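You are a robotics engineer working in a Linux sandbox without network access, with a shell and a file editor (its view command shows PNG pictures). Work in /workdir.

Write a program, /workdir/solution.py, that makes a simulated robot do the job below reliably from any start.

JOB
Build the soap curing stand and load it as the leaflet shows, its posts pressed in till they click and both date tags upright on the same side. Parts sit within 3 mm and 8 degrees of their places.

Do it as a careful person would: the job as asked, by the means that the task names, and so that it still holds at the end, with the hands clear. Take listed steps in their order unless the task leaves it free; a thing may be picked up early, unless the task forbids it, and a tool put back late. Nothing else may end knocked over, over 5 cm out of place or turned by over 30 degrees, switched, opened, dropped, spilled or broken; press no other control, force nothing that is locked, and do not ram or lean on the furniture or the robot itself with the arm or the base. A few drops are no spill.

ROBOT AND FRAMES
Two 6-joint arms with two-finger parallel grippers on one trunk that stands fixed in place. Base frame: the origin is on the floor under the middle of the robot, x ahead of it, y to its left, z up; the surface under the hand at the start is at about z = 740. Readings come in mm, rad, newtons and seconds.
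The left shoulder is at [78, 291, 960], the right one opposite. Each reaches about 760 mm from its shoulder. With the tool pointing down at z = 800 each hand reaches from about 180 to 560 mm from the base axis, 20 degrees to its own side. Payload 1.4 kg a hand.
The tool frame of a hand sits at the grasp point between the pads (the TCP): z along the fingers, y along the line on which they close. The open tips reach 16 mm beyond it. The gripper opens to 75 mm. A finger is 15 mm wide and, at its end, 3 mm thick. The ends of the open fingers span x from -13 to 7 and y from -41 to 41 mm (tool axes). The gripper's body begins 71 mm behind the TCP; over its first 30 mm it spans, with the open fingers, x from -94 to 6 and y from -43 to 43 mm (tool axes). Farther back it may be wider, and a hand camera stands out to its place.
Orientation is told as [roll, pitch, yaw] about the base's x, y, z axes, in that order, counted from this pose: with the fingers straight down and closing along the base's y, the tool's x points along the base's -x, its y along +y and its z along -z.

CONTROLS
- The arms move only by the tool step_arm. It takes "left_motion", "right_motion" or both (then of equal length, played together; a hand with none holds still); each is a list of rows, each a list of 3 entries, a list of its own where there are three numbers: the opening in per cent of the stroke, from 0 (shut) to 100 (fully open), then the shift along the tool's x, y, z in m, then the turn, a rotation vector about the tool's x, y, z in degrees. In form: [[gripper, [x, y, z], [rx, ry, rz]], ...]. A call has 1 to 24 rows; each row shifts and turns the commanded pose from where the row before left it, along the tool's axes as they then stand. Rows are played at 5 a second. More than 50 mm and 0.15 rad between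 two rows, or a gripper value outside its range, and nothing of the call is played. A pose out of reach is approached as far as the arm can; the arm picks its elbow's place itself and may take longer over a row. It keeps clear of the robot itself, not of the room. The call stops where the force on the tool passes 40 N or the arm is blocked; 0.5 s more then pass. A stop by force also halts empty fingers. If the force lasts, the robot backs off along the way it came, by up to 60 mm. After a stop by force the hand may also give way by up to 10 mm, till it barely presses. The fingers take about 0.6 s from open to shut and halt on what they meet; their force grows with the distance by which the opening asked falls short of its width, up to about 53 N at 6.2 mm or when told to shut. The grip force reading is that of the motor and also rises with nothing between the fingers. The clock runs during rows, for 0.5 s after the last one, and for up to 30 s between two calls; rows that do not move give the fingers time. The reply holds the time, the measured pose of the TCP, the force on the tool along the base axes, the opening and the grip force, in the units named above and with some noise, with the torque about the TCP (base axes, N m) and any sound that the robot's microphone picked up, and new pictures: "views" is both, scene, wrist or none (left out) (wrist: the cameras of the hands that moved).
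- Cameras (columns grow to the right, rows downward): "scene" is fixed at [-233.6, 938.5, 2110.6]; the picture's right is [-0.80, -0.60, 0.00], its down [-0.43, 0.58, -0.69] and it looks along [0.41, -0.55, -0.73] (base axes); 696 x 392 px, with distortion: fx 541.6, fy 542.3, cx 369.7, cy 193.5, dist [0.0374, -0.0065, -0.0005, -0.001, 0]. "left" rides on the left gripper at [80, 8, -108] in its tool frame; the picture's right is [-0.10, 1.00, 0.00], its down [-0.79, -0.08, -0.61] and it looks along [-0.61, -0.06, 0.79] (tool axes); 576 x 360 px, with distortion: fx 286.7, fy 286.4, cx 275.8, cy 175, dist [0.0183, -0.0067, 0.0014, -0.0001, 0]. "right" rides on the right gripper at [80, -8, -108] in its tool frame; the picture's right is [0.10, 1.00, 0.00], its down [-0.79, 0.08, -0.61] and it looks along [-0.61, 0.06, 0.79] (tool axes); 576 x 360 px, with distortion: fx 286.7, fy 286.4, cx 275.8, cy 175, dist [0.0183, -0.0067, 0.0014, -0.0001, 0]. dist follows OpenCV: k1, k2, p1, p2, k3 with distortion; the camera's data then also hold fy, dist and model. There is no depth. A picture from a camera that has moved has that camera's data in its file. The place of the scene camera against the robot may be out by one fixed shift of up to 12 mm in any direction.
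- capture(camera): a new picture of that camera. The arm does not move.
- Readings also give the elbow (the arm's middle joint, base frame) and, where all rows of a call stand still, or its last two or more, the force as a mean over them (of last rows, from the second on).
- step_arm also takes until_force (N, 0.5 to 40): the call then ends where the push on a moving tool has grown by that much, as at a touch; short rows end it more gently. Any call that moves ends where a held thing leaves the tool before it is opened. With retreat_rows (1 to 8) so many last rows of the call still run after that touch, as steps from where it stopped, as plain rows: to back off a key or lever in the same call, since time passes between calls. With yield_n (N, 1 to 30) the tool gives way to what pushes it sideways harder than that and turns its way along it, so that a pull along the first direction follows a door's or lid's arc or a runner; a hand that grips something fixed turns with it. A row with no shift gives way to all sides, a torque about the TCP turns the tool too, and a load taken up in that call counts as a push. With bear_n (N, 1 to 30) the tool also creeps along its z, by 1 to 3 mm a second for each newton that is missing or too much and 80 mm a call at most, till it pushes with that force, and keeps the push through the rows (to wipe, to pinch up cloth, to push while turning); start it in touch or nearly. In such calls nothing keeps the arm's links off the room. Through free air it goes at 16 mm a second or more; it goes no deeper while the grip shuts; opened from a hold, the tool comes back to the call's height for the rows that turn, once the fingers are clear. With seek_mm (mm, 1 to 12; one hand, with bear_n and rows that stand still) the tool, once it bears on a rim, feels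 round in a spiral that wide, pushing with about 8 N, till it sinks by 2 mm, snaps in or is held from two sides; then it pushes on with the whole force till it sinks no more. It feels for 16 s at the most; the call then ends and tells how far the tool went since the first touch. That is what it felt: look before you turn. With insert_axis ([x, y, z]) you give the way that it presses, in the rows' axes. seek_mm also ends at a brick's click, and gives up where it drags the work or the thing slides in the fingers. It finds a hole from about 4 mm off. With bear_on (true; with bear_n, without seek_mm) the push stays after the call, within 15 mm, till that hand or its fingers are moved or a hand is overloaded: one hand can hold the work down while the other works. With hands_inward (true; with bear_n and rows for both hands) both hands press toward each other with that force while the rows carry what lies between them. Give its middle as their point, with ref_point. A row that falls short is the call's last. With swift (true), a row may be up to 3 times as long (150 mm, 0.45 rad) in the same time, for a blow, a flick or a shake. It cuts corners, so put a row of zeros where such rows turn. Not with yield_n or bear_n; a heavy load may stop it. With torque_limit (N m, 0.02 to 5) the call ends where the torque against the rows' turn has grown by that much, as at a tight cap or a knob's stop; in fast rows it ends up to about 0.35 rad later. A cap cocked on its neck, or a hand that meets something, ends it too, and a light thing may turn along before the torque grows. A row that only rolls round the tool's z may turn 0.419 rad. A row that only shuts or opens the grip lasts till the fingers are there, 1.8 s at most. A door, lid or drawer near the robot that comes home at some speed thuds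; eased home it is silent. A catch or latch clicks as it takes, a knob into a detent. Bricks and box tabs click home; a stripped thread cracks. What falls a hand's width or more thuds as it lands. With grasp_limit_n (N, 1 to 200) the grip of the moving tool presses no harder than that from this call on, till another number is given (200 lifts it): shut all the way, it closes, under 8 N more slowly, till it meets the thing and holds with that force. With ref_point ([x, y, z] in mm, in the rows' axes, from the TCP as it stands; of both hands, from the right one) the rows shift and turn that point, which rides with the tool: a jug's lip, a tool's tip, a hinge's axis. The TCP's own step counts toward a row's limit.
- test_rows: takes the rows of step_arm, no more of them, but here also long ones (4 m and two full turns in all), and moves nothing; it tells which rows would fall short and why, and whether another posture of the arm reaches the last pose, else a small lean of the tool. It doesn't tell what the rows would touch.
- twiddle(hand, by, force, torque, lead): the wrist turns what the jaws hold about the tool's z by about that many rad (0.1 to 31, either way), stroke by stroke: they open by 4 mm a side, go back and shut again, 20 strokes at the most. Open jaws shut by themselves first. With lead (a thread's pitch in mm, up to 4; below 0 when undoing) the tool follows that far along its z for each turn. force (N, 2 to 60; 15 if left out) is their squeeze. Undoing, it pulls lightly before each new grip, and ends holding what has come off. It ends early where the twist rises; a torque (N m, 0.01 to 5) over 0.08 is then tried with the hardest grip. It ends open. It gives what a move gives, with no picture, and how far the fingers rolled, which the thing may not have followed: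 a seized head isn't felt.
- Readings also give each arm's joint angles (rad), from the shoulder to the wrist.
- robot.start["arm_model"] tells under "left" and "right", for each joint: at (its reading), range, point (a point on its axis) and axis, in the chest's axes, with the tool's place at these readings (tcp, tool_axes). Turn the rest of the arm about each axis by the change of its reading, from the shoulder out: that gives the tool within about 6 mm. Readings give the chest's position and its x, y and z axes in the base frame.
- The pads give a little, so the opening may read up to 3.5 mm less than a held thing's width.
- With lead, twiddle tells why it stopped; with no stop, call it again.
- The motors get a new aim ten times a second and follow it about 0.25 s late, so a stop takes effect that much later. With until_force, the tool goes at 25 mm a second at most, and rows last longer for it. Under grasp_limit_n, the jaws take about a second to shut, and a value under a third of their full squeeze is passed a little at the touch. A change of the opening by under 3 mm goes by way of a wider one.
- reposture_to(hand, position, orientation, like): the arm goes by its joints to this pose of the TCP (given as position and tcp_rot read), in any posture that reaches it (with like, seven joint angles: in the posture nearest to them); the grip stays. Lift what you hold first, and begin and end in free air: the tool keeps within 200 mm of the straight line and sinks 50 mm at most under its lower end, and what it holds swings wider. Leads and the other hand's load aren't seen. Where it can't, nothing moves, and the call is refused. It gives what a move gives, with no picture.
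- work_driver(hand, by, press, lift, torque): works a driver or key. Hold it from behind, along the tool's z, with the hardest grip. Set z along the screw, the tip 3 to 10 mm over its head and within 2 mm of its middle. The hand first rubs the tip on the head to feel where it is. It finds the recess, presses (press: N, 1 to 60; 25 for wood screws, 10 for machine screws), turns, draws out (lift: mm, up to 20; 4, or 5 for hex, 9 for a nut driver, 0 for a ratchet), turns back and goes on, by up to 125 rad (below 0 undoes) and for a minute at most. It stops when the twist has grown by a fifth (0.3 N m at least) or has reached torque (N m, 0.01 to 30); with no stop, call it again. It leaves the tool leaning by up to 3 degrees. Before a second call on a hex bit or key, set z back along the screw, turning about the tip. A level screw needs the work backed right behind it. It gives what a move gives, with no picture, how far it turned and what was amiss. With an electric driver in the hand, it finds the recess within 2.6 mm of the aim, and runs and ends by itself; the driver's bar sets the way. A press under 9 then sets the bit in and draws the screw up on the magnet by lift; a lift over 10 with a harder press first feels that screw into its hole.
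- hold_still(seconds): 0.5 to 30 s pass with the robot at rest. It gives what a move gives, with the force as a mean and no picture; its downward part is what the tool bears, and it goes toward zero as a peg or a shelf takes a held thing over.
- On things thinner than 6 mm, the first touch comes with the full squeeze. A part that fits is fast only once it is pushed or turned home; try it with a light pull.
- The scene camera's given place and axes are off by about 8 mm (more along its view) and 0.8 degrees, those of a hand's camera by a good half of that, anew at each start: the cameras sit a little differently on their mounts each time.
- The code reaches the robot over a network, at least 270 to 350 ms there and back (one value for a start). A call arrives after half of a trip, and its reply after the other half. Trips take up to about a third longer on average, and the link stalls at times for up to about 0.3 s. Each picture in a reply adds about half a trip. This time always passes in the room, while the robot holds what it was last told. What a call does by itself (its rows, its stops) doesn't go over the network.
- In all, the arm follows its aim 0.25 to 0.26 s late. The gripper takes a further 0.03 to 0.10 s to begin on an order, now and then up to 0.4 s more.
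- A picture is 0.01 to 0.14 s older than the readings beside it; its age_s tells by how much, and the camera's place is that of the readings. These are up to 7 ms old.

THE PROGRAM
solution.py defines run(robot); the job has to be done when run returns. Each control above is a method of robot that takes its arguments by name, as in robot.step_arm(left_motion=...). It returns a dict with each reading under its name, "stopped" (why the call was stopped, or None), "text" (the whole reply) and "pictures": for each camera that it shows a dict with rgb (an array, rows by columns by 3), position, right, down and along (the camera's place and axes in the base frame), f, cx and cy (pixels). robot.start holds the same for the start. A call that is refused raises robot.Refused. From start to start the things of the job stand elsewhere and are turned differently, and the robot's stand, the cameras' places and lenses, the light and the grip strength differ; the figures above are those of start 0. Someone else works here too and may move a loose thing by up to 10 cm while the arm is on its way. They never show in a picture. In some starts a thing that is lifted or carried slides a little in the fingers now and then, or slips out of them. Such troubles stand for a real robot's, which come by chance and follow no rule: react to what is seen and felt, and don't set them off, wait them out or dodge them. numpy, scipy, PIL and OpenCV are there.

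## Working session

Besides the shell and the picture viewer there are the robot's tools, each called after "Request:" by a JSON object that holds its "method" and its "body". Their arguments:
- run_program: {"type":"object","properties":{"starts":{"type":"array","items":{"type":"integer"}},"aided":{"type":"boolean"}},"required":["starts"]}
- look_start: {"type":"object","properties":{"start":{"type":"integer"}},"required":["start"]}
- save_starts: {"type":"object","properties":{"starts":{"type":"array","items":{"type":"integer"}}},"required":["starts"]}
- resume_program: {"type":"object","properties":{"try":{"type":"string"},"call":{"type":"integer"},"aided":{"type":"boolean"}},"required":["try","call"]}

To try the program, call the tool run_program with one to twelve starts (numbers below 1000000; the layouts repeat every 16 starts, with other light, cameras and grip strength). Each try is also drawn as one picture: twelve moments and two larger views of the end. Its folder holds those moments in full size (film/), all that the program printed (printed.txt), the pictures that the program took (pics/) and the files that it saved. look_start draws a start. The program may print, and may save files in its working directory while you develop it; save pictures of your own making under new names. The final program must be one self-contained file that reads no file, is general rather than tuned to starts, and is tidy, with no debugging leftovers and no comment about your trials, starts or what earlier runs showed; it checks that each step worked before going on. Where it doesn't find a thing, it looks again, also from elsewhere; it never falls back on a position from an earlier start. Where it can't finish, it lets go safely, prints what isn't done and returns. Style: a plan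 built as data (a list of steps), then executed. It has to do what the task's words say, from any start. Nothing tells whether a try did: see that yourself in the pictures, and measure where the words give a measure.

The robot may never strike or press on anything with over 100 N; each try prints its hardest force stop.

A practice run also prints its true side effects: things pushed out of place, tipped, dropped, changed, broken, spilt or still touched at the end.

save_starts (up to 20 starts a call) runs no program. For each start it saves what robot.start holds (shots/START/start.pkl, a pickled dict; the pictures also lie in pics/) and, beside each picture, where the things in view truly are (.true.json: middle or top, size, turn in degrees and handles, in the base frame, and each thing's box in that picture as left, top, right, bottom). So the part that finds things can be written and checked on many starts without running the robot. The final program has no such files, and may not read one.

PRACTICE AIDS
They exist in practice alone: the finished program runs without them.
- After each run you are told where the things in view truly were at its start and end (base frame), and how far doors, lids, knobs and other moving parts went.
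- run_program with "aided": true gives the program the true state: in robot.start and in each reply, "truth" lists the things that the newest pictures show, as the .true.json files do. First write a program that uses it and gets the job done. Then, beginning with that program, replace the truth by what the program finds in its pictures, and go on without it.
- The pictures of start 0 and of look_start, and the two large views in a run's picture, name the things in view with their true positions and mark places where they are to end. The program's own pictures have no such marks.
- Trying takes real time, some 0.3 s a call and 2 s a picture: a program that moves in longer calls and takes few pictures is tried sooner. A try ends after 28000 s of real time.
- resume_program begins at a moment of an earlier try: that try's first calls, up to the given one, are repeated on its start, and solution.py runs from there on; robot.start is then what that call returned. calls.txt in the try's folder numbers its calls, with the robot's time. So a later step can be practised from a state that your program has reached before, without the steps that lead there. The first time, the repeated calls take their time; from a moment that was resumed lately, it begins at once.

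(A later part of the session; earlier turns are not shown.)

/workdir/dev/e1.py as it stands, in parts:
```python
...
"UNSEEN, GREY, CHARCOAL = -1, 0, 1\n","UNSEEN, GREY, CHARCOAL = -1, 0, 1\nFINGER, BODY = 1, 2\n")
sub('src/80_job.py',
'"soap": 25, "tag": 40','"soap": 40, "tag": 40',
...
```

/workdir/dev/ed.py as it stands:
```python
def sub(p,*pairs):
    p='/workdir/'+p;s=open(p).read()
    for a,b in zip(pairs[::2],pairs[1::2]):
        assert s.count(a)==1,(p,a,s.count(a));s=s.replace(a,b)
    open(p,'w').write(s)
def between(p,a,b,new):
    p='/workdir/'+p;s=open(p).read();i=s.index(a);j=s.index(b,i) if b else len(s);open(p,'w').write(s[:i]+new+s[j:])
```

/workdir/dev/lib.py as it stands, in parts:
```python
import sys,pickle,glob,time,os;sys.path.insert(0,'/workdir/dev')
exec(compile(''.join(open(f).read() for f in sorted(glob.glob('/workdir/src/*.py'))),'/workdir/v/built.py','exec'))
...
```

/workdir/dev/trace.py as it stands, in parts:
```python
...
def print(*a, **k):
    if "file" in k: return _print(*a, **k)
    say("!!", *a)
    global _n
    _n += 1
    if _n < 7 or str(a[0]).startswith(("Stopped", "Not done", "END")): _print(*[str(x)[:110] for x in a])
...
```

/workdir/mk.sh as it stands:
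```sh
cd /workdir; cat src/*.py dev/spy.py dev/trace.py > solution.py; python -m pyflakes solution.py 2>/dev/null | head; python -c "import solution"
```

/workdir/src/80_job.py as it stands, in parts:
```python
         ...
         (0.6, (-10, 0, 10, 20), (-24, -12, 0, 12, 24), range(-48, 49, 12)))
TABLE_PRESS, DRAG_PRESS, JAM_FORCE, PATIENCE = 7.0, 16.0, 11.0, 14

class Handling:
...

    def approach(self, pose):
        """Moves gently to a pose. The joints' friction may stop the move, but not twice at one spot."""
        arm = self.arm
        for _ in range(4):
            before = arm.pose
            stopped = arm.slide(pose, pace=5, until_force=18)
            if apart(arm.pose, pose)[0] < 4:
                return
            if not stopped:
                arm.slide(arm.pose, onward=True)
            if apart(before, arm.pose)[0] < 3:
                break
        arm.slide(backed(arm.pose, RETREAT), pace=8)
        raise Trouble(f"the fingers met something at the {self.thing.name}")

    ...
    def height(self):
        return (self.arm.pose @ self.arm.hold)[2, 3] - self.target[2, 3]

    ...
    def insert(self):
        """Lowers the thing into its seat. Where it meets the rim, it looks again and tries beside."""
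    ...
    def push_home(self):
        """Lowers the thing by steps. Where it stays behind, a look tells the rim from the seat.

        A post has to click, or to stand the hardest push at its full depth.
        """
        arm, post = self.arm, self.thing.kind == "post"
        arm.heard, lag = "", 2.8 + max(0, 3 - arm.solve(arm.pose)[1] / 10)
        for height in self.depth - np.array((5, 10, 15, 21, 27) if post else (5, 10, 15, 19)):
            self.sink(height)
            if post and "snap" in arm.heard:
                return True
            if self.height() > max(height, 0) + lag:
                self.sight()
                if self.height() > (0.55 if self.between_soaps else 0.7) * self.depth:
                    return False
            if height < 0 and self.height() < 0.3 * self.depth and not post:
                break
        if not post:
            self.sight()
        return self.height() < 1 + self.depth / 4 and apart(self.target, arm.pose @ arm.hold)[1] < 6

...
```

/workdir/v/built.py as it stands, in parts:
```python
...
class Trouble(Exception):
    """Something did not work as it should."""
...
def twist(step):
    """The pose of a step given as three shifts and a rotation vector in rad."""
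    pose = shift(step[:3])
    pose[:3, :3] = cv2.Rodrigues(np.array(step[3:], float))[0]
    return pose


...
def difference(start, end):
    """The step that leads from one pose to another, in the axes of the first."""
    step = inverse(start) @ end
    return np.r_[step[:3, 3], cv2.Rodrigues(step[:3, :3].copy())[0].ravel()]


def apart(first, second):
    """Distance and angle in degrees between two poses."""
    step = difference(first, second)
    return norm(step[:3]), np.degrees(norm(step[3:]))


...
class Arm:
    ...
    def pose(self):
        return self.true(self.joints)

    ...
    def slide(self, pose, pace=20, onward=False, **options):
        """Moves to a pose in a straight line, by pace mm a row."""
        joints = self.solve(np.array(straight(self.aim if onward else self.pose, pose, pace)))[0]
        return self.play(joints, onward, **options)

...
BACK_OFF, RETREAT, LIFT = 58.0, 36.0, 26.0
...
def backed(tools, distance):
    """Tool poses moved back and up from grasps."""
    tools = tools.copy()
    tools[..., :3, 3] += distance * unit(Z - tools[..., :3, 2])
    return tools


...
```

```bash
cd /workdir; sed -n '459,648p' runs/022_start18/log.txt | cut -c1-150
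```

```text
MOVE blue tag [ 345.9 -574.5  766.2] right w3 lean 9>10 askew 0 cost 0.9 SEAT [ 499.3 -222.6  784. ]
   #292 t523/406/30 r n14  [ 349.9 -574.   842.6] F [-2.8  2.2 -0.4] w 24.7 0.1  
   #293 picture right
  confirm blue tag [ 0.7 -2.6  0.2  0.   0.   0. ] share 0.80 n66
   #294 t527/409/30 r n12 until=18 [ 349.7 -582.8  789.1] F [-0.2  1.7  1.1] w 24.7 0.0  
   #295 t528/411/30 r n1 grasp=40 [ 349.2 -581.9  787. ] F [-2.2  1.4  0.8] w 2.5 49.8  
   #296 t530/413/30 r n4  [ 349.1 -582.9  812.1] F [ 0.9 -0.2 -1.6] w 2.5 50.5  
   #297 t534/418/31 r n18  [ 504.6 -216.3  869.1] F [ 1.6 -0.7  0.5] w 2.5 49.6  
   #298 picture right
  load [ 0.5 -2.3  2.2 -1.1 -0.1 -0.6] share 0.94 n43 rel [ 1.8 -0.4 64.1 -0.8 -0.  -0.4]
  tray [ 1.1 -1.4  0.9  0.   0.  -0.1]
   #299 t536/421/31 r n2  [ 502.  -218.3  857.8] F [1.  0.2 0.5] w 2.5 49.9  
   #300 t537/422/31 r n1  [ 504.8 -218.6  860.6] F [-4.4 -0.3  0.4] w 2.5 49.4  
   #301 t538/423/31 r n1  [ 502.4 -218.3  859. ] F [2.6 0.5 0.8] w 2.5 49.8  
   #302 t540/425/31 r n6  [ 502.3 -217.6  833.1] F [ 2.7 -0.2  1. ] w 2.5 50.5  
   #303 picture right
  tray [ 1.6  0.6  0.8 -0.   0.1 -0.1]
   #304 t542/428/31 r n3  [ 503.8 -214.6  821.2] F [-2.5 -0.8  0.6] w 2.5 50.0  
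   #305 t544/430/31 r n3  [ 504.6 -213.2  814.6] F [-4.  -2.4  3.4] w 2.5 50.1  
  sunk to 7 [ 1.1  1.7  8.7  0.  -0.   0.4]
   #306 t545/433/31 r n2  [ 504.4 -213.4  813.4] F [ 3.  -1.7 14. ] w 2.5 50.1  
  sunk to 2 [ 0.9  1.5  7.5  0.  -0.   0.4]
   #307 picture right
  tray [ 1.2  2.2 -0.3 -0.1  0.1  0.1]
  PECK blue tag 8.7 
   #308 t547/438/31 r n4  [ 505.1 -212.9  819. ] F [ 2.6  1.  -1. ] w 2.5 49.6  
  sunk to 16 [ 2.   0.8 14.2  0.3 -0.2 -0.1]
   #309 t548/440/31 r n1  [ 502.5 -213.4  819.7] F [ 4.6  0.2 -0.9] w 2.5 50.3  
   #310 t550/442/31 r n3  [ 502.9 -214.   814.7] F [1.8 0.1 5.9] w 2.5 49.6  
  sunk to 7 [-0.2 -0.2  9.9  0.3 -0.1 -0.2]
   #311 picture right
  tray [ 1.8  2.4  0.6 -0.1  0.1  0. ]
  PECK blue tag 9.0 
   #312 t552/446/31 r n3  [ 502.8 -214.   820.1] F [-0.3  0.  -1.3] w 2.5 50.4  
  sunk to 16 [-1.1  0.7 14.4  0.4  0.1 -0.1]
   #313 t553/447/31 r n1  [ 503.7 -212.5  821.3] F [-0.7  0.6 -2.7] w 2.5 50.4  
   #314 t554/449/31 r n3  [ 504.  -212.7  816.7] F [-2.1  0.5  0.5] w 2.5 50.2  
  sunk to 7 [ 0.3  1.9 11.   0.1 -0.2  0. ]
   #315 picture right
  tray [ 1.5  1.2  1.4 -0.1  0.   0.1]
  PECK blue tag 10.3 
   #316 t556/452/31 r n3  [ 504.1 -213.   821.6] F [-0.7 -0.1 -1.3] w 2.5 50.1  
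  sunk to 16 [ 0.7  1.6 15.2  0.2  0.1 -0. ]
   #317 t557/454/31 r n1  [ 501.3 -216.1  822.7] F [ 0.4 -0.3 -0.5] w 2.5 50.2  
   #318 t558/455/31 r n1  [ 504.5 -216.1  824.9] F [-3.3  0.1  0.5] w 2.5 49.7  
   #319 t560/456/31 r n1  [ 503.3 -216.1  823.5] F [ 0.5  0.2 -0.3] w 2.5 50.0  
   #320 t561/458/31 r n3  [ 502.4 -215.8  815.5] F [-1.2 -0.6  0.7] w 2.5 49.7  
  sunk to 7 [-0.8 -1.2  9.1  0.1 -0.2  0.2]
   #321 t562/460/31 r n2  [ 502.4 -216.3  814.2] F [2.1 0.1 8.6] w 2.5 50.2  
  sunk to 2 [-0.8 -1.7  7.8  0.1 -0.   0.2]
   #322 picture right
  tray [ 1.7 -0.4  0.3 -0.   0.1 -0.1]
  PECK blue tag 8.9 
   #323 t564/464/31 r n4  [ 502.4 -216.   819.4] F [ 0.3 -0.6 -1.1] w 2.5 50.1  
  sunk to 16 [-1.2 -0.1 14.1  0.   0.1  0.3]
   #324 t566/466/31 r n3  [ 502.4 -215.8  829. ] F [ 3.9  1.6 -1.2] w 2.5 50.1  
  sunk to 26 [-1.3  0.2 23.6  0.1 -0.1  0.3]
   #325 t568/468/31 r n6  [ 503.7 -213.5  863.8] F [-1.2 -1.  -1.4] w 2.5 50.0  
   #326 picture right
  load [ 0.  -0.1  0.  -0.2  0.  -0. ] share 0.95 n43 rel [ 0.   1.9 58.6 -0.5  0.2  0. ]
  tray [ 1.2  0.6  1.8 -0.1  0.   0. ]
   #327 t570/471/31 r n1  [ 504.1 -217.   861.9] F [ 2.4  0.  -0.7] w 2.5 49.7  
   #328 t571/472/31 r n1  [ 503.6 -215.7  861.1] F [ 3.1 -0.3  0. ] w 2.5 50.0  
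   #329 t573/474/31 r n6  [ 502.6 -216.6  835.1] F [0.5 0.2 1.8] w 2.5 49.8  
   #330 picture right
  tray [ 1.4  0.1  1.4 -0.1  0.  -0.1]
   #331 t575/478/31 r n3  [ 504.3 -216.2  821.6] F [-4.2 -0.2  0.3] w 2.5 49.6  
   #332 t576/481/31 r n3  [ 504.6 -215.3  814.8] F [0.5 1.  3. ] w 2.5 50.0  
  sunk to 7 [ 1.4  0.4  8.4  0.  -0.  -0. ]
   #333 t577/483/31 r n2  [ 504.3 -214.5  813.3] F [ 1.5 -1.2 13.6] w 2.5 50.2  
  sunk to 2 [ 1.   1.5  6.8  0.6  0.2 -0.1]
   #334 picture right
  tray [ 1.2  1.5 -0.3 -0.2  0.1  0.1]
  PECK blue tag 8.4 
   #335 t580/488/31 r n4  [ 505.9 -214.8  817.7] F [-1.9  0.2  0. ] w 2.5 49.4  
  sunk to 16 [ 2.8 -0.2 12.8  0.7  0.  -0.2]
   #336 t581/489/31 r n2  [ 500.9 -210.8  819.6] F [-0.2 -1.1 -0.5] w 2.5 50.1  
   #337 t582/491/31 r n1  [ 502.2 -212.4  821.5] F [ 2.8 -0.3 -1. ] w 2.5 49.8  
   #338 t583/492/31 r n3  [ 502.6 -212.2  815.4] F [-1.1  0.   2.1] w 2.5 49.9  
  sunk to 7 [-0.3  1.9 10.7 -0.3 -0.3  0.1]
   #339 picture right
  tray [ 1.5  1.1  1.  -0.1  0.   0.1]
  PECK blue tag 9.4 
   #340 t585/495/31 r n3  [ 503.2 -212.9  822.5] F [ 0.   0.1 -1.3] w 2.5 50.5  
  sunk to 16 [-0.1  1.3 16.5 -0.3 -0.1  0.1]
   #341 t586/497/31 r n2  [ 503.5 -218.4  822.5] F [1.4 0.1 0.8] w 2.5 49.8  
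   #342 t588/498/31 r n3  [ 503.3 -219.2  816.5] F [-0.6  0.8  0.7] w 2.5 50.1  
  sunk to 7 [-0.  -4.8 10.5 -0.2 -0.1 -0.2]
   #343 picture right
  tray [ 1.9 -0.8  0.7 -0.   0.  -0. ]
  PECK blue tag 10.8 
   #344 t590/501/32 r n3  [ 502.8 -218.5  821. ] F [ 0.2 -0.1 -2. ] w 2.5 49.8  
  sunk to 16 [-1.  -2.2 15.4 -0.4  0.1 -0.1]
   #345 t591/502/32 r n2  [ 506.5 -214.2  824.6] F [-3.2 -0.1 -0.9] w 2.5 50.0  
   #346 t592/503/32 r n1  [ 505.1 -213.1  823.5] F [-1.9 -0.2  0.9] w 2.5 49.9  
   #347 t594/505/32 r n4  [ 504.6 -212.6  814.4] F [ 0.3 -0.5  5.5] w 2.5 49.9  
  sunk to 7 [ 0.9  3.9  8.6  0.2  0.1 -0.1]
   #348 t595/506/32 r n2  [ 504.8 -212.2  813.8] F [ 2.1 -0.2 10.5] w 2.5 50.2  
  sunk to 2 [1.1 4.3 8.  0.2 0.  0. ]
   #349 picture right
  tray [ 1.3  2.1 -0.2 -0.1  0.   0.1]
  PECK blue tag 9.0 
   #350 t597/510/32 r n4  [ 504.  -212.7  818.7] F [ 3.2 -0.2 -0.9] w 2.5 49.9  
  sunk to 16 [ 0.8  1.1 13.9  0.3  0.2 -0.2]
   #351 t599/511/32 r n3  [ 504.  -213.7  827.2] F [ 0.9  1.1 -2.8] w 2.5 49.9  
  sunk to 26 [ 0.7  0.1 22.4  0.3  0.2 -0.4]
   #352 t601/513/32 r n6  [ 503.9 -211.8  863.6] F [ 1.1 -0.5 -1.2] w 2.5 50.6  
   #353 picture right
  load [-0.   0.1 -0.   0.2  0.   0. ] share 0.95 n43 rel [ 0.3  2.1 58.7  0.4  0.3 -0.1]
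  tray [ 1.1  0.8  1.8 -0.1 -0.   0.1]
   #354 t602/515/32 r n1  [ 503.2 -214.4  861.6] F [ 2.9  1.2 -0.5] w 2.5 50.4  
   #355 t604/517/32 r n6  [ 503.2 -215.9  835.4] F [-0.3  0.5  1.2] w 2.5 49.7  
   #356 picture right
  tray [ 1.7 -1.   1.3 -0.1  0.  -0.1]
   #357 t606/519/32 r n3  [ 501.6 -216.4  822. ] F [-0.3  0.4  1.7] w 2.5 50.5  
   #358 t608/521/32 r n3  [ 501.5 -216.7  814.4] F [-3.4 -1.   3.7] w 2.5 50.4  
  sunk to 7 [-1.9 -0.2  8.1  0.1 -0.1  0.3]
   #359 t609/523/32 r n2  [ 501.6 -216.   813.5] F [ 2.3  0.7 13.1] w 2.5 50.2  
  sunk to 2 [-1.8  0.5  7.3  0.1 -0.   0.3]
   #360 picture right
  tray [ 1.8  0.2 -0.1 -0.1  0.1 -0.1]
  PECK blue tag 8.6 
   #361 t612/528/32 r n4  [ 501.9 -216.2  817.3] F [-0.1 -0.3 -1.3] w 2.5 49.7  
  sunk to 16 [-1.7 -1.  12.4 -0.  -0.1  0.4]
   #362 t612/529/32 r n1  [ 505.4 -217.8  823.1] F [-1.6 -0.6 -0.6] w 2.5 50.1  
   #363 t614/530/32 r n1  [ 505.3 -218.   822. ] F [-2.5 -0.3  2.1] w 2.5 50.0  
   #364 t615/531/32 r n3  [ 505.  -220.2  813.5] F [-0.1  0.2  1.6] w 2.5 50.0  
  sunk to 7 [ 1.3 -4.8  8.6 -0.   0.  -0.3]
   #365 t616/533/32 r n2  [ 504.7 -220.2  808. ] F [-0.2  0.4  0.9] w 2.5 50.2  
  sunk to 2 [ 1.  -4.8  3.1  0.1  0.1 -0.3]
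   #366 t618/535/32 r n2  [ 504.5 -220.4  803.3] F [2.7 1.9 5. ] w 2.5 49.7  
  sunk to -3 [ 0.9 -5.  -1.6  0.1 -0.1 -0.3]
   #367 picture right
  tray [ 2.3  2.3  0.9 -0.2  0.1 -0.1]
  HOME blue tag -2.6 
   #368 t619/538/32 r n1  [ 504.2 -220.9  802.5] F [0.5 1.2 0.6] w 8.4 0.0  
   #369 t621/539/32 r n5  [ 506.1 -216.8  834.7] F [ 1.2 -0.3 -2.5] w 8.4 0.2  
   #370 picture right
  tray [ 1.4  1.2  1.7 -0.2 -0.   0. ]
   #371 t628/544/32 r n24  [ 463.3 -224.5  936.3] F [-4.2 -2.6 -1.1] w 1.0 0.0  
   #372 t631/545/32 r n12  [ 491.3 -215.5  956.3] F [4.2 2.  1.4] w 1.0 0.0  
   #373 picture right
   #374 t637/550/32 r n24  [ 454.8 -195.6  953.4] F [-5.7 -1.2 -1.4] w 1.0 0.0  
   #375 t641/552/32 r n16  [ 497.  -186.9  956.1] F [ 2.5  1.2 -0.3] w 1.0 0.0  
   #376 picture right
  STOCK [('base', 0), ('deck', 2), ('clay s', 'S'), ('clay s', 'S'), ('charco', 'S'), ('blue t', 'S')]
MOVE post [347.6   6.9 802.6] right w18 lean 15>14 askew 0 cost 0.1 SEAT [ 568.8 -384.9  805. ]
   #377 t661/576/46 r n24  [366.5 -31.3 930. ] F [3.1 3.1 1.1] w 39.5 0.0  
   #378 t663/577/46 r n7  [345.3   5.3 879.2] F [-1.6 -1.2  0.5] w 39.5 0.1  
   #379 picture right
  confirm post [-0.3  3.6  0.8 -0.5  0.4  0.2] share 0.54 n71
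   #380 t667/580/46 r n13 until=18 [338.1  16.1 817.7] F [ 1.  -0.5  1.7] w 39.5 0.1  
   #381 t668/581/46 r n1 grasp=50 [337.7  16.4 817.2] F [0.3 0.4 1.8] w 16.9 50.4  
   #382 t670/583/46 r n4  [338.5  16.3 840. ] F [-0.2 -0.3 -1.6] w 16.8 49.9  
   #383 t676/589/46 r n24  [ 562.8 -368.2  919.3] F [-7.   1.5 -1.5] w 16.8 49.7  
   #384 t679/592/46 r n11  [ 567.6 -387.3  845.4] F [ 5.8 -0.7 -0.9] w 16.8 49.8  
   #385 picture right
  load [ 0.6  0.3  1.4 -0.4 -0.3  0. ] share 0.78 n57 rel [-2.9  1.1 26.5  0.1  0.   0.1]
  tray [ 1.3 -0.5  1.7  0.1 -0.   0.1]
   #386 t681/595/46 r n3  [ 572.7 -388.8  839.4] F [-5.2  2.1  0.2] w 16.8 49.7  
   #387 t682/595/46 r n1  [ 573.4 -389.2  838. ] F [-5.4  0.5 -1. ] w 16.8 49.9  
   #388 t683/596/46 r n1  [ 572.5 -389.1  836.9] F [-4.2  1.6 -1.1] w 16.8 50.2  
   #389 t685/598/46 r n4  [ 571.7 -388.5  826. ] F [ 3.  -0.5  1.1] w 16.8 50.0  
  sunk to 7 [-0.3  0.1  5.5 -0.1  0.2 -0. ]
   #390 t686/600/46 r n2  [ 571.7 -388.3  823.3] F [-0.7 -0.1  1.6] w 16.8 49.8  
  sunk to 2 [-0.3  0.3  2.8 -0.1  0.3  0.1]
   #391 t687/601/46 r n2  [ 572.3 -388.5  818.7] F [ 3.  -0.7  5.6] w 16.8 49.8  snap
  sunk to -3 [ 0.3  0.1 -1.7 -0.1  0.3 -0. ]
  HOME post -1.7 snap
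   #392 t688/603/46 r n1  [ 571.9 -388.3  817.7] F [ 0.7 -0.2  1.5] w 25.7 0.1  
   #393 t690/604/46 r n5  [ 569.6 -388.6  851.4] F [-3.9  1.3 -1.1] w 25.7 0.1  
   #394 picture right
  tray [ 1.8 -0.8 -0.3  0.1  0.  -0. ]
MOVE post [347.7 163.7 802.5] right w18 lean 22>22 askew 0 cost 0.2 SEAT [569.9 -60.7 805. ]
   #395 t704/619/54 r n24  [ 558.  -151.1  920. ] F [0.1 0.5 0.5] w 39.6 0.0  
   #396 t710/622/54 r n24  [337.  158.6 920.3] F [-2.3 -3.5 -1.3] w 39.6 0.1  
   #397 t712/623/54 r n5  [331.4 161.3 876.9] F [-1.3 -2.7 -1.8] w 39.6 0.0  
   #398 picture right
  confirm post [ 3.1  6.   2.3 -0.3  0.8  0.2] share 0.53 n76
   #399 t716/626/54 r n12 until=18 [343.6 181.7 825.4] F [-3.  -5.8 -0.7] w 39.6 0.1  
   #400 t717/627/54 r n1  [346.1 186.9 829.4] F [-3.3 -6.1  0.1] w 39.6 0.0  
   #401 t718/628/54 r n3 until=18 [341.4 175.5 818.3] F [ 0.5 -0.6  0.1] w 39.6 0.1  
   #402 t720/628/54 r n1  [339.4 172.4 814. ] F [ 2.7  5.6 -0.1] w 39.6 0.1  
   #403 t721/629/54 r n3 until=18 [343.8 181.  825.8] F [-3.5 -5.7 -0.2] w 39.6 0.0  
   #404 t722/630/54 r n1  [344.4 183.5 829.6] F [-3.2 -5.   0.6] w 39.6 0.1  
   #405 t723/630/54 r n2 until=18 [341.9 175.8 817.7] F [ 2.9  5.8 -0.8] w 39.6 0.0  
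   #406 t724/631/54 r n1  [341.6 175.4 816. ] F [1.1 1.9 0.4] w 39.6 0.0  
   #407 t726/632/54 r n5  [337.8 171.5 849.8] F [3.1 5.6 0.1] w 39.6 0.1  
!! Trying again: the fingers met something at the post
MOVE post [350.7 169.6 804.8] right w18 lean 22>22 askew 0 cost 0.3 SEAT [569.9 -60.7 805. ]
```

```bash
cd /workdir; python - <<'E'
import re,glob,numpy as np
F=[]
for f in sorted(glob.glob('/workdir/runs/0[12][0-9]_*/log.txt')):
    if f[14:17]<'016': continue
    L=open(f).read().split('\n')
    for i,l in enumerate(L[:-2]):
        if 'until=18' in l:
            g=[np.array(x.split(),float) for x in re.findall(r'\[([^\]]*)\]',l)[:2]];F.append(g[1][2])
            if ('grasp=' not in L[i+1] and 'picture' not in L[i+1]) or g[1][2]>5: print(f[14:25],l[3:150]);print('           ',L[i+1][3:110])
print(len(F),np.percentile(F,[1,50,90,97,100]))
E
```

```text
020_start17 #372 t580/528/37 r n6 until=18 [ 743.6 -366.9  793.5] F [-6.   0.7  0.4] w 74.3 0.1  
            #373 t581/528/37 r n1  [ 743.1 -366.6  793.2] F [ 6.4  0.1 -1.4] w 74.4 0.2  
020_start17 #637 t956/979/60 r n12 until=18 [ 762.8 -359.2  810. ] F [-7.9  0.3  1.1] w 0.0 0.1  
            #638 t958/980/60 r n4  [ 762.5 -359.7  799.6] F [-5.3 -0.2  3.5] w 0.0 0.0  
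020_start17 #649 t986/1005/67 r n11 until=18 [ 761.8 -357.5  809.7] F [-8.2  0.9  1.5] w 0.0 0.1  
            #650 t988/1006/67 r n5  [ 764.9 -357.5  799.6] F [-7.   1.1  3.3] w 0.0 0.0  
020_start17 #669 t1033/1048/82 r n11 until=18 [ 762.  -358.5  810.8] F [-7.4 -0.1  1.8] w 0.0 0.1  
            #670 t1035/1049/82 r n5  [ 765.9 -358.4  799.3] F [-5.7 -0.4  3.2] w 0.0 0.1  
020_start17 #681 t1063/1073/90 r n11 until=18 [ 760.8 -357.7  810.1] F [ 2.4 -0.7 -0.4] w 0.0 0.0  
            #682 t1065/1074/90 r n5  [ 766.  -359.   799.7] F [-6.2  0.1  2.5] w 0.0 0.1  
020_start17 #693 t1094/1101/98 r n11 until=18 [ 764.  -357.4  810. ] F [-5.3  0.1  0.8] w 0.0 0.2  
            #694 t1096/1102/98 r n5  [ 766.1 -358.1  799.3] F [-1.6 -0.8  3.4] w 0.0 0.0  
020_start17 #713 t1142/1139/113 r n11 until=18 [ 762.6 -357.8  807.5] F [-6.1  0.4  0.9] w 0.0 0.0  
            #714 t1144/1140/113 r n4  [ 765.2 -358.6  799.8] F [-5.   0.4  2.7] w 0.0 0.1  
020_start31 #161 t355/294/45 r n17 until=18 [ 692.1 -602.7  829.5] F [-6.9  4.7  1.8] w 0.0 32.6  
            #162 t357/295/45 r n5  [ 694.5 -600.8  819.6] F [ 5.2 -3.4  1.3] w 0.0 32.3  
020_start31 #205 t458/377/56 r n19 until=18 [ 649.1 -604.9  786.9] F [ 3.9 -2.9 -1.2] w 74.8 0.1 stopped in row 16 (right hand): the force on the tool passed i
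            #206 t459/377/56 r n6 until=18 [ 650.4 -604.3  783.5] F [ 4.5 -1.7  0.6] w 74.8 0.1 stopped in row 4 (right
020_start31 #206 t459/377/56 r n6 until=18 [ 650.4 -604.3  783.5] F [ 4.5 -1.7  0.6] w 74.8 0.1 stopped in row 4 (right hand): the force on the tool changed by
            #207 t461/378/56 r n6 until=18 [ 652.2 -606.6  789.4] F [ 6.  -4.4 -1.7] w 74.8 0.0 stopped in row 3 (right
020_start31 #207 t461/378/56 r n6 until=18 [ 652.2 -606.6  789.4] F [ 6.  -4.4 -1.7] w 74.8 0.0 stopped in row 3 (right hand): the force on the tool changed by
            #208 t464/380/56 r n9 until=18 [ 644.8 -600.9  769.8] F [-8.6  6.  -2. ] w 74.8 0.0 stopped in row 9 (right
020_start31 #208 t464/380/56 r n9 until=18 [ 644.8 -600.9  769.8] F [-8.6  6.  -2. ] w 74.8 0.0 stopped in row 9 (right hand): the force on the tool changed by
            #209 t468/382/56 r n20  [ 629.8 -605.   802.9] F [ 6.1 -4.1 -0.8] w 74.8 0.1  
020_start31 #217 t491/395/58 r n24 until=18 [ 651.1 -608.1  798.8] F [-29.   20.9   0.3] w 74.8 0.0 stopped in row 13 (right hand): the force on the tool chang
            #218 t492/395/58 r n15 until=18 [ 644.3 -604.6  780.8] F [ 5.4 -3.2 -2.4] w 74.8 0.1 stopped in row 3 (righ
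020_start31 #218 t492/395/58 r n15 until=18 [ 644.3 -604.6  780.8] F [ 5.4 -3.2 -2.4] w 74.8 0.1 stopped in row 3 (right hand): the force on the tool changed b
            #219 t494/396/58 r n17 until=18 [ 649.6 -607.4  785.4] F [ 4.2 -2.9 -1.9] w 74.8 0.1 stopped in row 5 (righ
020_start31 #219 t494/396/58 r n17 until=18 [ 649.6 -607.4  785.4] F [ 4.2 -2.9 -1.9] w 74.8 0.1 stopped in row 5 (right hand): the force on the tool passed it
            #220 t495/397/58 r n16 until=18 [ 651.  -607.4  787.3] F [-5.3  3.5  1.2] w 74.8 0.1 stopped in row 3 (righ
020_start31 #220 t495/397/58 r n16 until=18 [ 651.  -607.4  787.3] F [-5.3  3.5  1.2] w 74.8 0.1 stopped in row 3 (right hand): the force on the tool changed b
            #221 t500/399/58 r n21  [ 632.8 -613.1  811.5] F [ 6.8 -6.1 -1.2] w 74.8 0.1  
020_start31 #225 t515/408/59 r n24 until=18 [ 670.1 -600.   800.3] F [-7.3  3.4  0.5] w 74.8 0.0  
            #226 t518/409/59 r n9 until=18 [ 673.5 -602.8  790.4] F [-5.9  3.3  0.5] w 74.8 0.1  
021_start33 #172 t338/266/34 r n7 until=18 [ 723.2 -333.4  790.8] F [-7.2  0.8  1.9] w 75.0 0.2  
            #173 t340/266/34 r n1  [ 722.1 -335.1  790.3] F [ 3.7 -0.2 -1.8] w 75.0 0.0  
021_start33 #174 t341/267/34 r n2 until=18 [ 727.2 -331.8  792.7] F [-5.5  0.   1.4] w 75.0 0.0  
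            #175 t342/267/34 r n1  [ 729.3 -332.6  797.4] F [ 5.  -0.8  0.1] w 75.0 0.1  
021_start47 #154 t324/268/49 r n15 until=18 [ 690.1 -601.4  831.6] F [-0.5  0.7  1.1] w 0.0 11.0  
            #155 t326/269/49 r n7  [ 697.1 -603.3  817. ] F [-4.9  3.3  5. ] w 0.0 10.9  
021_start47 #287 t609/473/89 r n13 until=18 [340.7  75.  820.9] F [2.3 2.3 0.4] w 39.5 0.1  
            #288 t610/473/89 r n1  [340.4  78.7 822.5] F [-2.6 -5.1  0.5] w 39.5 0.1  
021_start47 #524 t1066/849/131 l n11 until=18 [609.   76.  813.9] F [-6.   2.4 -0.9] w 0.2 23.0  
            #525 t1068/850/131 l n6  [622.5  68.4 804.7] F [-5.4  3.5 11.2] w 0.2 22.3  
022_start16 #325 t670/567/66 r n11 until=18 [399.7 -71.4 799.1] F [-0.2 -0.7  1.6] w 31.9 0.0  
            #326 t671/567/66 r n1  [400.5 -71.2 800.8] F [ 1.5  0.3 -1.8] w 31.9 0.1  
022_start18 #90 t194/135/21 l n12 until=18 [484.5 148.1 791.6] F [-0.2  0.6  1.9] w 44.6 0.1  
            #91 t195/136/21 l n1  [482.6 146.7 791.7] F [ 3.5  0.5 -2. ] w 44.6 0.0  
022_start18 #399 t716/626/54 r n12 until=18 [343.6 181.7 825.4] F [-3.  -5.8 -0.7] w 39.6 0.1  
            #400 t717/627/54 r n1  [346.1 186.9 829.4] F [-3.3 -6.1  0.1] w 39.6 0.0  
022_start18 #401 t718/628/54 r n3 until=18 [341.4 175.5 818.3] F [ 0.5 -0.6  0.1] w 39.6 0.1  
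            #402 t720/628/54 r n1  [339.4 172.4 814. ] F [ 2.7  5.6 -0.1] w 39.6 0.1  
022_start18 #403 t721/629/54 r n3 until=18 [343.8 181.  825.8] F [-3.5 -5.7 -0.2] w 39.6 0.0  
            #404 t722/630/54 r n1  [344.4 183.5 829.6] F [-3.2 -5.   0.6] w 39.6 0.1  
022_start18 #405 t723/630/54 r n2 until=18 [341.9 175.8 817.7] F [ 2.9  5.8 -0.8] w 39.6 0.0  
            #406 t724/631/54 r n1  [341.6 175.4 816. ] F [1.1 1.9 0.4] w 39.6 0.0  
022_start18 #477 t864/793/71 r n12 until=18 [335.6 126.1 821.1] F [-2.3 -3.7  0.8] w 39.3 0.1  
            #478 t865/794/71 r n1  [334.8 126.7 820.8] F [3.  3.3 0. ] w 39.3 0.1  
416 [-1.7  1.   1.9  2.2  2.9]
```

```bash
cd /workdir; cat > /tmp/e4.py <<'E'
import sys;sys.path.insert(0,'/workdir/dev')
from ed import *
between('src/80_job.py','''    def approach(self, pose):''','''        arm.slide(backed(arm.pose, RETREAT), pace=8)
        raise Trouble(f"the fingers met''','''    def approach(self, pose):
        """Moves gently to a pose. The joints' friction may stop the move, but not twice at one spot."""
        arm = self.arm
        for part in (1, 1, 0.7, 0.7, 0.7):
            before = arm.pose
            stopped = arm.slide(before @ twist(part * difference(before, pose)), pace=5, until_force=18)
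            if apart(arm.pose, pose)[0] < 4:
                return
            if arm.force[2] > TOUCH_FORCE or stopped and apart(before, arm.pose)[0] < 3:
                break
''')
sub('src/80_job.py','''TABLE_PRESS, DRAG_PRESS, JAM_FORCE, PATIENCE = 7.0, 16.0, 11.0, 14''','''# How far the fingers are aimed below the table to pinch a flat tag, and below a soap's top to drag it.
TABLE_PRESS, DRAG_PRESS = 7.0, 16.0
# Upright forces in N that are more than the joints' friction.
TOUCH_FORCE, JAM_FORCE = 4.5, 11.0
# So many moves may be made without a further part coming into its place.
PATIENCE = 14''','''            if self.height() > max(height, 0) + lag:
''','''            borne = arm.force[2] > TOUCH_FORCE or height < self.depth - 5
            if borne and self.height() > max(height, 0) + lag:
''')
E
python /tmp/e4.py; sh mk.sh
```

```text
(no output)
```

Request:
{"method": "run_program", "body": {"starts": [23,24,28,29,30,42], "aided": true}}

```text
start 23: the program ran to its end; ended at 906 s after 438 calls; force stops 0; side effects: none; picture: runs/023_start23/film.png
truly, at the start (base frame, mm): curing stand base middle [486.0, -122.0, 761.0], turned -90.0 degrees; upper deck middle [346.0, -122.0, 775.0], turned -90.0 degrees; fresh charcoal soap middle [519.0, -590.0, 765.0], turned 53.0 degrees; fresh clay soap middle [419.0, 292.0, 771.0], turned 170.0 degrees; fresh charcoal soap middle [386.0, -357.0, 771.0], turned -90.0 degrees; fresh clay soap middle [345.0, 399.0, 765.0], turned -153.0 degrees; fresh charcoal soap middle [500.0, 220.0, 771.0], turned -72.0 degrees; fresh clay soap middle [488.0, -340.0, 771.0], turned -67.0 degrees; fresh rose soap middle [497.0, 289.0, 771.0], turned 70.0 degrees; fresh honey soap middle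 [564.0, -410.0, 769.0], turned 67.0 degrees; fresh rose soap middle [624.0, 253.0, 765.0], turned -62.0 degrees; fresh honey soap middle [473.0, -469.0, 771.0], turned -59.0 degrees; fresh rose soap middle [565.0, 146.0, 765.0], turned 3.0 degrees; fresh honey soap middle [318.0, -544.0, 771.0], turned 94.0 degrees; blue date tag middle [298.0, -472.0, 766.0], turned -90.0 degrees; orange date tag middle [298.0, -382.0, 766.0], turned -90.0 degrees
truly, at the end (base frame, mm): curing stand base middle [486.0, -122.0, 761.0], turned -90.0 degrees; upper deck middle [487.0, -123.0, 875.0], turned -90.0 degrees; fresh charcoal soap middle [486.0, -201.0, 789.0], turned 91.0 degrees; fresh clay soap middle [485.0, -159.0, 789.0], turned 90.0 degrees; fresh charcoal soap middle [487.0, -87.0, 789.0], turned -90.0 degrees; fresh clay soap middle [486.0, -44.0, 789.0], turned 90.0 degrees; fresh charcoal soap middle [486.0, -1.0, 789.0], turned -90.0 degrees; fresh clay soap middle [485.0, -244.0, 789.0], turned -90.0 degrees; fresh rose soap middle [486.0, -1.0, 879.0], turned 89.0 degrees; fresh honey soap middle [487.0, -159.0, 879.0], turned 90.0 degrees; fresh rose soap middle [488.0, -86.0, 879.0], turned -91.0 degrees; fresh honey soap middle [488.0, -45.0, 879.0], turned -90.0 degrees; fresh rose soap middle [487.0, -201.0, 879.0], turned 91.0 degrees; fresh honey soap middle [487.0, -244.0, 879.0], turned 91.0 degrees; blue date tag middle [450.0, -123.0, 784.0], turned 91.0 degrees; orange date tag middle [450.0, -122.0, 874.0], turned 90.0 degrees
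END calls 438 cpu 71 troubles 0 seated 19

start 24: the program ran to its end; ended at 997 s after 490 calls; force stops 0; side effects: none; picture: runs/023_start24/film.png
truly, at the start (base frame, mm): curing stand base middle [586.0, -122.0, 761.0], turned -90.0 degrees; upper deck middle [446.0, -122.0, 775.0], turned -90.0 degrees; fresh charcoal soap middle [603.0, -382.0, 771.0], turned 102.0 degrees; fresh clay soap middle [613.0, 188.0, 771.0], turned -47.0 degrees; fresh charcoal soap middle [484.0, -586.0, 751.0], turned -76.0 degrees; fresh clay soap middle [496.0, 415.0, 765.0], turned 110.0 degrees; fresh charcoal soap middle [611.0, 114.0, 771.0], turned 81.0 degrees; fresh clay soap middle [486.0, -481.0, 771.0], turned -90.0 degrees; fresh rose soap middle [703.0, 198.0, 765.0], turned -179.0 degrees; fresh honey soap middle [496.0, -429.0, 771.0], turned -66.0 degrees; fresh rose soap middle [485.0, 242.0, 771.0], turned 106.0 degrees; fresh honey soap middle [623.0, -532.0, 771.0], turned 9.0 degrees; fresh rose soap middle [581.0, 264.0, 771.0], turned -118.0 degrees; fresh honey soap middle [376.0, -563.0, 770.0], turned 126.0 degrees; blue date tag middle [398.0, -472.0, 766.0], turned -90.0 degrees; orange date tag middle [398.0, -382.0, 766.0], turned -90.0 degrees
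truly, at the end (base frame, mm): curing stand base middle [586.0, -122.0, 761.0], turned -90.0 degrees; upper deck middle [587.0, -121.0, 875.0], turned -90.0 degrees; fresh charcoal soap middle [585.0, -201.0, 789.0], turned 90.0 degrees; fresh clay soap middle [586.0, -158.0, 789.0], turned -90.0 degrees; fresh charcoal soap middle [586.0, -86.0, 789.0], turned 90.0 degrees; fresh clay soap middle [586.0, -44.0, 789.0], turned 90.0 degrees; fresh charcoal soap middle [587.0, -2.0, 789.0], turned 90.0 degrees; fresh clay soap middle [587.0, -243.0, 789.0], turned -90.0 degrees; fresh rose soap middle [587.0, 0.0, 879.0], turned -89.0 degrees; fresh honey soap middle [587.0, -242.0, 879.0], turned -90.0 degrees; fresh rose soap middle [588.0, -200.0, 879.0], turned 90.0 degrees; fresh honey soap middle [586.0, -42.0, 879.0], turned 91.0 degrees; fresh rose soap middle [588.0, -86.0, 879.0], turned -89.0 degrees; fresh honey soap middle [586.0, -157.0, 879.0], turned -90.0 degrees; blue date tag middle [550.0, -122.0, 784.0], turned 90.0 degrees; orange date tag middle [550.0, -122.0, 874.0], turned 90.0 degrees
Trying again: the rose soap is not seen in its place
END calls 490 cpu 61 troubles 1 seated 19

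start 28: the program ran to its end; ended at 988 s after 466 calls; force stops 0; side effects: none; picture: runs/023_start28/film.png
truly, at the start (base frame, mm): curing stand base middle [586.0, -172.0, 761.0], turned -90.0 degrees; upper deck middle [446.0, -172.0, 775.0], turned -90.0 degrees; fresh charcoal soap middle [477.0, -449.0, 771.0], turned 88.0 degrees; fresh clay soap middle [612.0, 54.0, 771.0], turned -82.0 degrees; fresh charcoal soap middle [595.0, -507.0, 771.0], turned -126.0 degrees; fresh clay soap middle [422.0, 333.0, 765.0], turned -26.0 degrees; fresh charcoal soap middle [498.0, 308.0, 765.0], turned 154.0 degrees; fresh clay soap middle [665.0, -439.0, 765.0], turned 174.0 degrees; fresh rose soap middle [457.0, 123.0, 771.0], turned -40.0 degrees; fresh honey soap middle [383.0, -622.0, 765.0], turned -105.0 degrees; fresh rose soap middle [544.0, 85.0, 771.0], turned -12.0 degrees; fresh honey soap middle [624.0, -639.0, 751.0], turned 100.0 degrees; fresh rose soap middle [568.0, 332.0, 765.0], turned -151.0 degrees; fresh honey soap middle [591.0, -407.0, 771.0], turned -90.0 degrees; blue date tag middle [398.0, -522.0, 766.0], turned -90.0 degrees; orange date tag middle [398.0, -432.0, 766.0], turned -90.0 degrees
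truly, at the end (base frame, mm): curing stand base middle [586.0, -172.0, 761.0], turned -90.0 degrees; upper deck middle [586.0, -171.0, 875.0], turned -90.0 degrees; fresh charcoal soap middle [585.0, -251.0, 789.0], turned 89.0 degrees; fresh clay soap middle [587.0, -292.0, 789.0], turned -90.0 degrees; fresh charcoal soap middle [585.0, -137.0, 789.0], turned -90.0 degrees; fresh clay soap middle [586.0, -93.0, 789.0], turned -90.0 degrees; fresh charcoal soap middle [586.0, -52.0, 789.0], turned 90.0 degrees; fresh clay soap middle [586.0, -209.0, 789.0], turned 90.0 degrees; fresh rose soap middle [586.0, -136.0, 879.0], turned -90.0 degrees; fresh honey soap middle [587.0, -93.0, 879.0], turned -90.0 degrees; fresh rose soap middle [586.0, -251.0, 879.0], turned -90.0 degrees; fresh honey soap middle [587.0, -207.0, 879.0], turned -90.0 degrees; fresh rose soap middle [585.0, -50.0, 879.0], turned -89.0 degrees; fresh honey soap middle [586.0, -293.0, 879.0], turned -89.0 degrees; blue date tag middle [550.0, -172.0, 784.0], turned 90.0 degrees; orange date tag middle [550.0, -171.0, 874.0], turned 90.0 degrees
END calls 466 cpu 65 troubles 0 seated 19

start 29: the program ran to its end; ended at 911 s after 451 calls; force stops 0; side effects: none; picture: runs/023_start29/film.png
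truly, at the start (base frame, mm): curing stand base middle [486.0, -72.0, 761.0], turned -90.0 degrees; upper deck middle [346.0, -72.0, 775.0], turned -90.0 degrees; fresh charcoal soap middle [434.0, -355.0, 771.0], turned -104.0 degrees; fresh clay soap middle [453.0, 167.0, 771.0], turned -119.0 degrees; fresh charcoal soap middle [284.0, -517.0, 769.0], turned -49.0 degrees; fresh clay soap middle [603.0, 297.0, 765.0], turned -123.0 degrees; fresh charcoal soap middle [545.0, 389.0, 751.0], turned -100.0 degrees; fresh clay soap middle [407.0, -458.0, 771.0], turned 60.0 degrees; fresh rose soap middle [395.0, 430.0, 765.0], turned 173.0 degrees; fresh honey soap middle [495.0, -451.0, 771.0], turned 173.0 degrees; fresh rose soap middle [552.0, 197.0, 770.0], turned 124.0 degrees; fresh honey soap middle [565.0, -484.0, 769.0], turned -79.0 degrees; fresh rose soap middle [461.0, 366.0, 770.0], turned 20.0 degrees; fresh honey soap middle [671.0, -340.0, 765.0], turned 174.0 degrees; blue date tag middle [298.0, -422.0, 766.0], turned -90.0 degrees; orange date tag middle [298.0, -332.0, 766.0], turned -90.0 degrees
truly, at the end (base frame, mm): curing stand base middle [486.0, -72.0, 761.0], turned -90.0 degrees; upper deck middle [485.0, -71.0, 875.0], turned -90.0 degrees; fresh charcoal soap middle [486.0, -36.0, 789.0], turned -90.0 degrees; fresh clay soap middle [485.0, 7.0, 789.0], turned -90.0 degrees; fresh charcoal soap middle [486.0, -151.0, 789.0], turned 90.0 degrees; fresh clay soap middle [485.0, -108.0, 789.0], turned -91.0 degrees; fresh charcoal soap middle [485.0, 48.0, 789.0], turned -90.0 degrees; fresh clay soap middle [486.0, -194.0, 789.0], turned 90.0 degrees; fresh rose soap middle [486.0, -150.0, 879.0], turned 89.0 degrees; fresh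 honey soap middle [484.0, -191.0, 879.0], turned -90.0 degrees; fresh rose soap middle [486.0, 50.0, 879.0], turned 90.0 degrees; fresh honey soap middle [484.0, 7.0, 879.0], turned -90.0 degrees; fresh rose soap middle [484.0, -36.0, 879.0], turned -90.0 degrees; fresh honey soap middle [486.0, -106.0, 879.0], turned 89.0 degrees; blue date tag middle [450.0, -71.0, 784.0], turned 91.0 degrees; orange date tag middle [448.0, -70.0, 874.0], turned 90.0 degrees
END calls 451 cpu 78 troubles 0 seated 19

start 30: the program ran to its end; ended at 901 s after 449 calls; force stops 0; side effects: none; picture: runs/023_start30/film.png
truly, at the start (base frame, mm): curing stand base middle [486.0, -22.0, 761.0], turned -90.0 degrees; upper deck middle [346.0, -22.0, 775.0], turned -90.0 degrees; fresh charcoal soap middle [461.0, -470.0, 769.0], turned -163.0 degrees; fresh clay soap middle [555.0, 347.0, 770.0], turned 129.0 degrees; fresh charcoal soap middle [612.0, -451.0, 765.0], turned -14.0 degrees; fresh clay soap middle [386.0, 275.0, 771.0], turned -90.0 degrees; fresh charcoal soap middle [390.0, 413.0, 771.0], turned 22.0 degrees; fresh clay soap middle [405.0, -343.0, 771.0], turned -81.0 degrees; fresh rose soap middle [452.0, 430.0, 769.0], turned 162.0 degrees; fresh honey soap middle [367.0, -491.0, 751.0], turned -107.0 degrees; fresh rose soap middle [530.0, 255.0, 771.0], turned 177.0 degrees; fresh honey soap middle [665.0, -306.0, 765.0], turned 70.0 degrees; fresh rose soap middle [427.0, 343.0, 771.0], turned -85.0 degrees; fresh honey soap middle [503.0, -361.0, 771.0], turned 155.0 degrees; blue date tag middle [298.0, -372.0, 766.0], turned -90.0 degrees; orange date tag middle [298.0, -282.0, 766.0], turned -90.0 degrees
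truly, at the end (base frame, mm): curing stand base middle [486.0, -22.0, 761.0], turned -90.0 degrees; upper deck middle [486.0, -22.0, 875.0], turned -90.0 degrees; fresh charcoal soap middle [486.0, 13.0, 789.0], turned -91.0 degrees; fresh clay soap middle [485.0, -58.0, 789.0], turned 90.0 degrees; fresh charcoal soap middle [485.0, -100.0, 789.0], turned 90.0 degrees; fresh clay soap middle [487.0, 58.0, 789.0], turned -90.0 degrees; fresh clay soap middle [486.0, -143.0, 789.0], turned -90.0 degrees; fresh rose soap middle [486.0, -101.0, 879.0], turned 90.0 degrees; fresh rose soap middle [486.0, 13.0, 879.0], turned -90.0 degrees; fresh honey soap middle [485.0, 57.0, 879.0], turned 90.0 degrees; fresh rose soap middle [486.0, 99.0, 879.0], turned -90.0 degrees; fresh honey soap middle [484.0, -144.0, 879.0], turned 90.0 degrees; blue date tag middle [450.0, -22.0, 784.0], turned 90.0 degrees; corner post middle [452.0, -184.0, 806.0], turned -102.0 degrees; corner post middle [520.0, -184.0, 806.0], turned -160.0 degrees
END calls 449 cpu 74 troubles 0 seated 19

start 42: the program ran to its end; ended at 1030 s after 472 calls; force stops 0; side effects: none; picture: runs/023_start42/film.png
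truly, at the start (base frame, mm): curing stand base middle [586.0, -22.0, 761.0], turned -90.0 degrees; upper deck middle [446.0, -22.0, 775.0], turned -90.0 degrees; fresh charcoal soap middle [513.0, -320.0, 771.0], turned 2.0 degrees; fresh clay soap middle [548.0, 345.0, 771.0], turned -1.0 degrees; fresh charcoal soap middle [552.0, -418.0, 771.0], turned -85.0 degrees; fresh clay soap middle [475.0, 343.0, 771.0], turned 139.0 degrees; fresh charcoal soap middle [613.0, 373.0, 771.0], turned 94.0 degrees; fresh clay soap middle [443.0, -287.0, 771.0], turned 174.0 degrees; fresh rose soap middle [472.0, 437.0, 768.0], turned 14.0 degrees; fresh honey soap middle [734.0, -312.0, 765.0], turned 68.0 degrees; fresh rose soap middle [625.0, 214.0, 771.0], turned -46.0 degrees; fresh honey soap middle [456.0, -517.0, 765.0], turned 43.0 degrees; fresh rose soap middle [486.0, 213.0, 771.0], turned -90.0 degrees; fresh honey soap middle [661.0, -427.0, 765.0], turned -7.0 degrees; blue date tag middle [398.0, -372.0, 766.0], turned -90.0 degrees; orange date tag middle [398.0, -282.0, 766.0], turned -90.0 degrees
truly, at the end (base frame, mm): curing stand base middle [586.0, -22.0, 761.0], turned -90.0 degrees; upper deck middle [587.0, -21.0, 875.0], turned -90.0 degrees; fresh charcoal soap middle [587.0, -100.0, 789.0], turned 90.0 degrees; fresh clay soap middle [587.0, -59.0, 789.0], turned -90.0 degrees; fresh charcoal soap middle [587.0, 14.0, 789.0], turned -91.0 degrees; fresh clay soap middle [586.0, 56.0, 789.0], turned 90.0 degrees; fresh charcoal soap middle [586.0, 99.0, 789.0], turned 90.0 degrees; fresh clay soap middle [585.0, -143.0, 789.0], turned -90.0 degrees; fresh rose soap middle [585.0, 98.0, 879.0], turned -90.0 degrees; fresh honey soap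 middle [586.0, 58.0, 879.0], turned 90.0 degrees; fresh rose soap middle [588.0, 14.0, 879.0], turned 90.0 degrees; fresh honey soap middle [587.0, -58.0, 879.0], turned 90.0 degrees; fresh rose soap middle [588.0, -101.0, 879.0], turned -89.0 degrees; fresh honey soap middle [586.0, -141.0, 879.0], turned 90.0 degrees; blue date tag middle [549.0, -23.0, 784.0], turned 90.0 degrees; orange date tag middle [549.0, -21.0, 874.0], turned -90.0 degrees
Trying again: the deck slipped out of the fingers
END calls 472 cpu 63 troubles 1 seated 19
```

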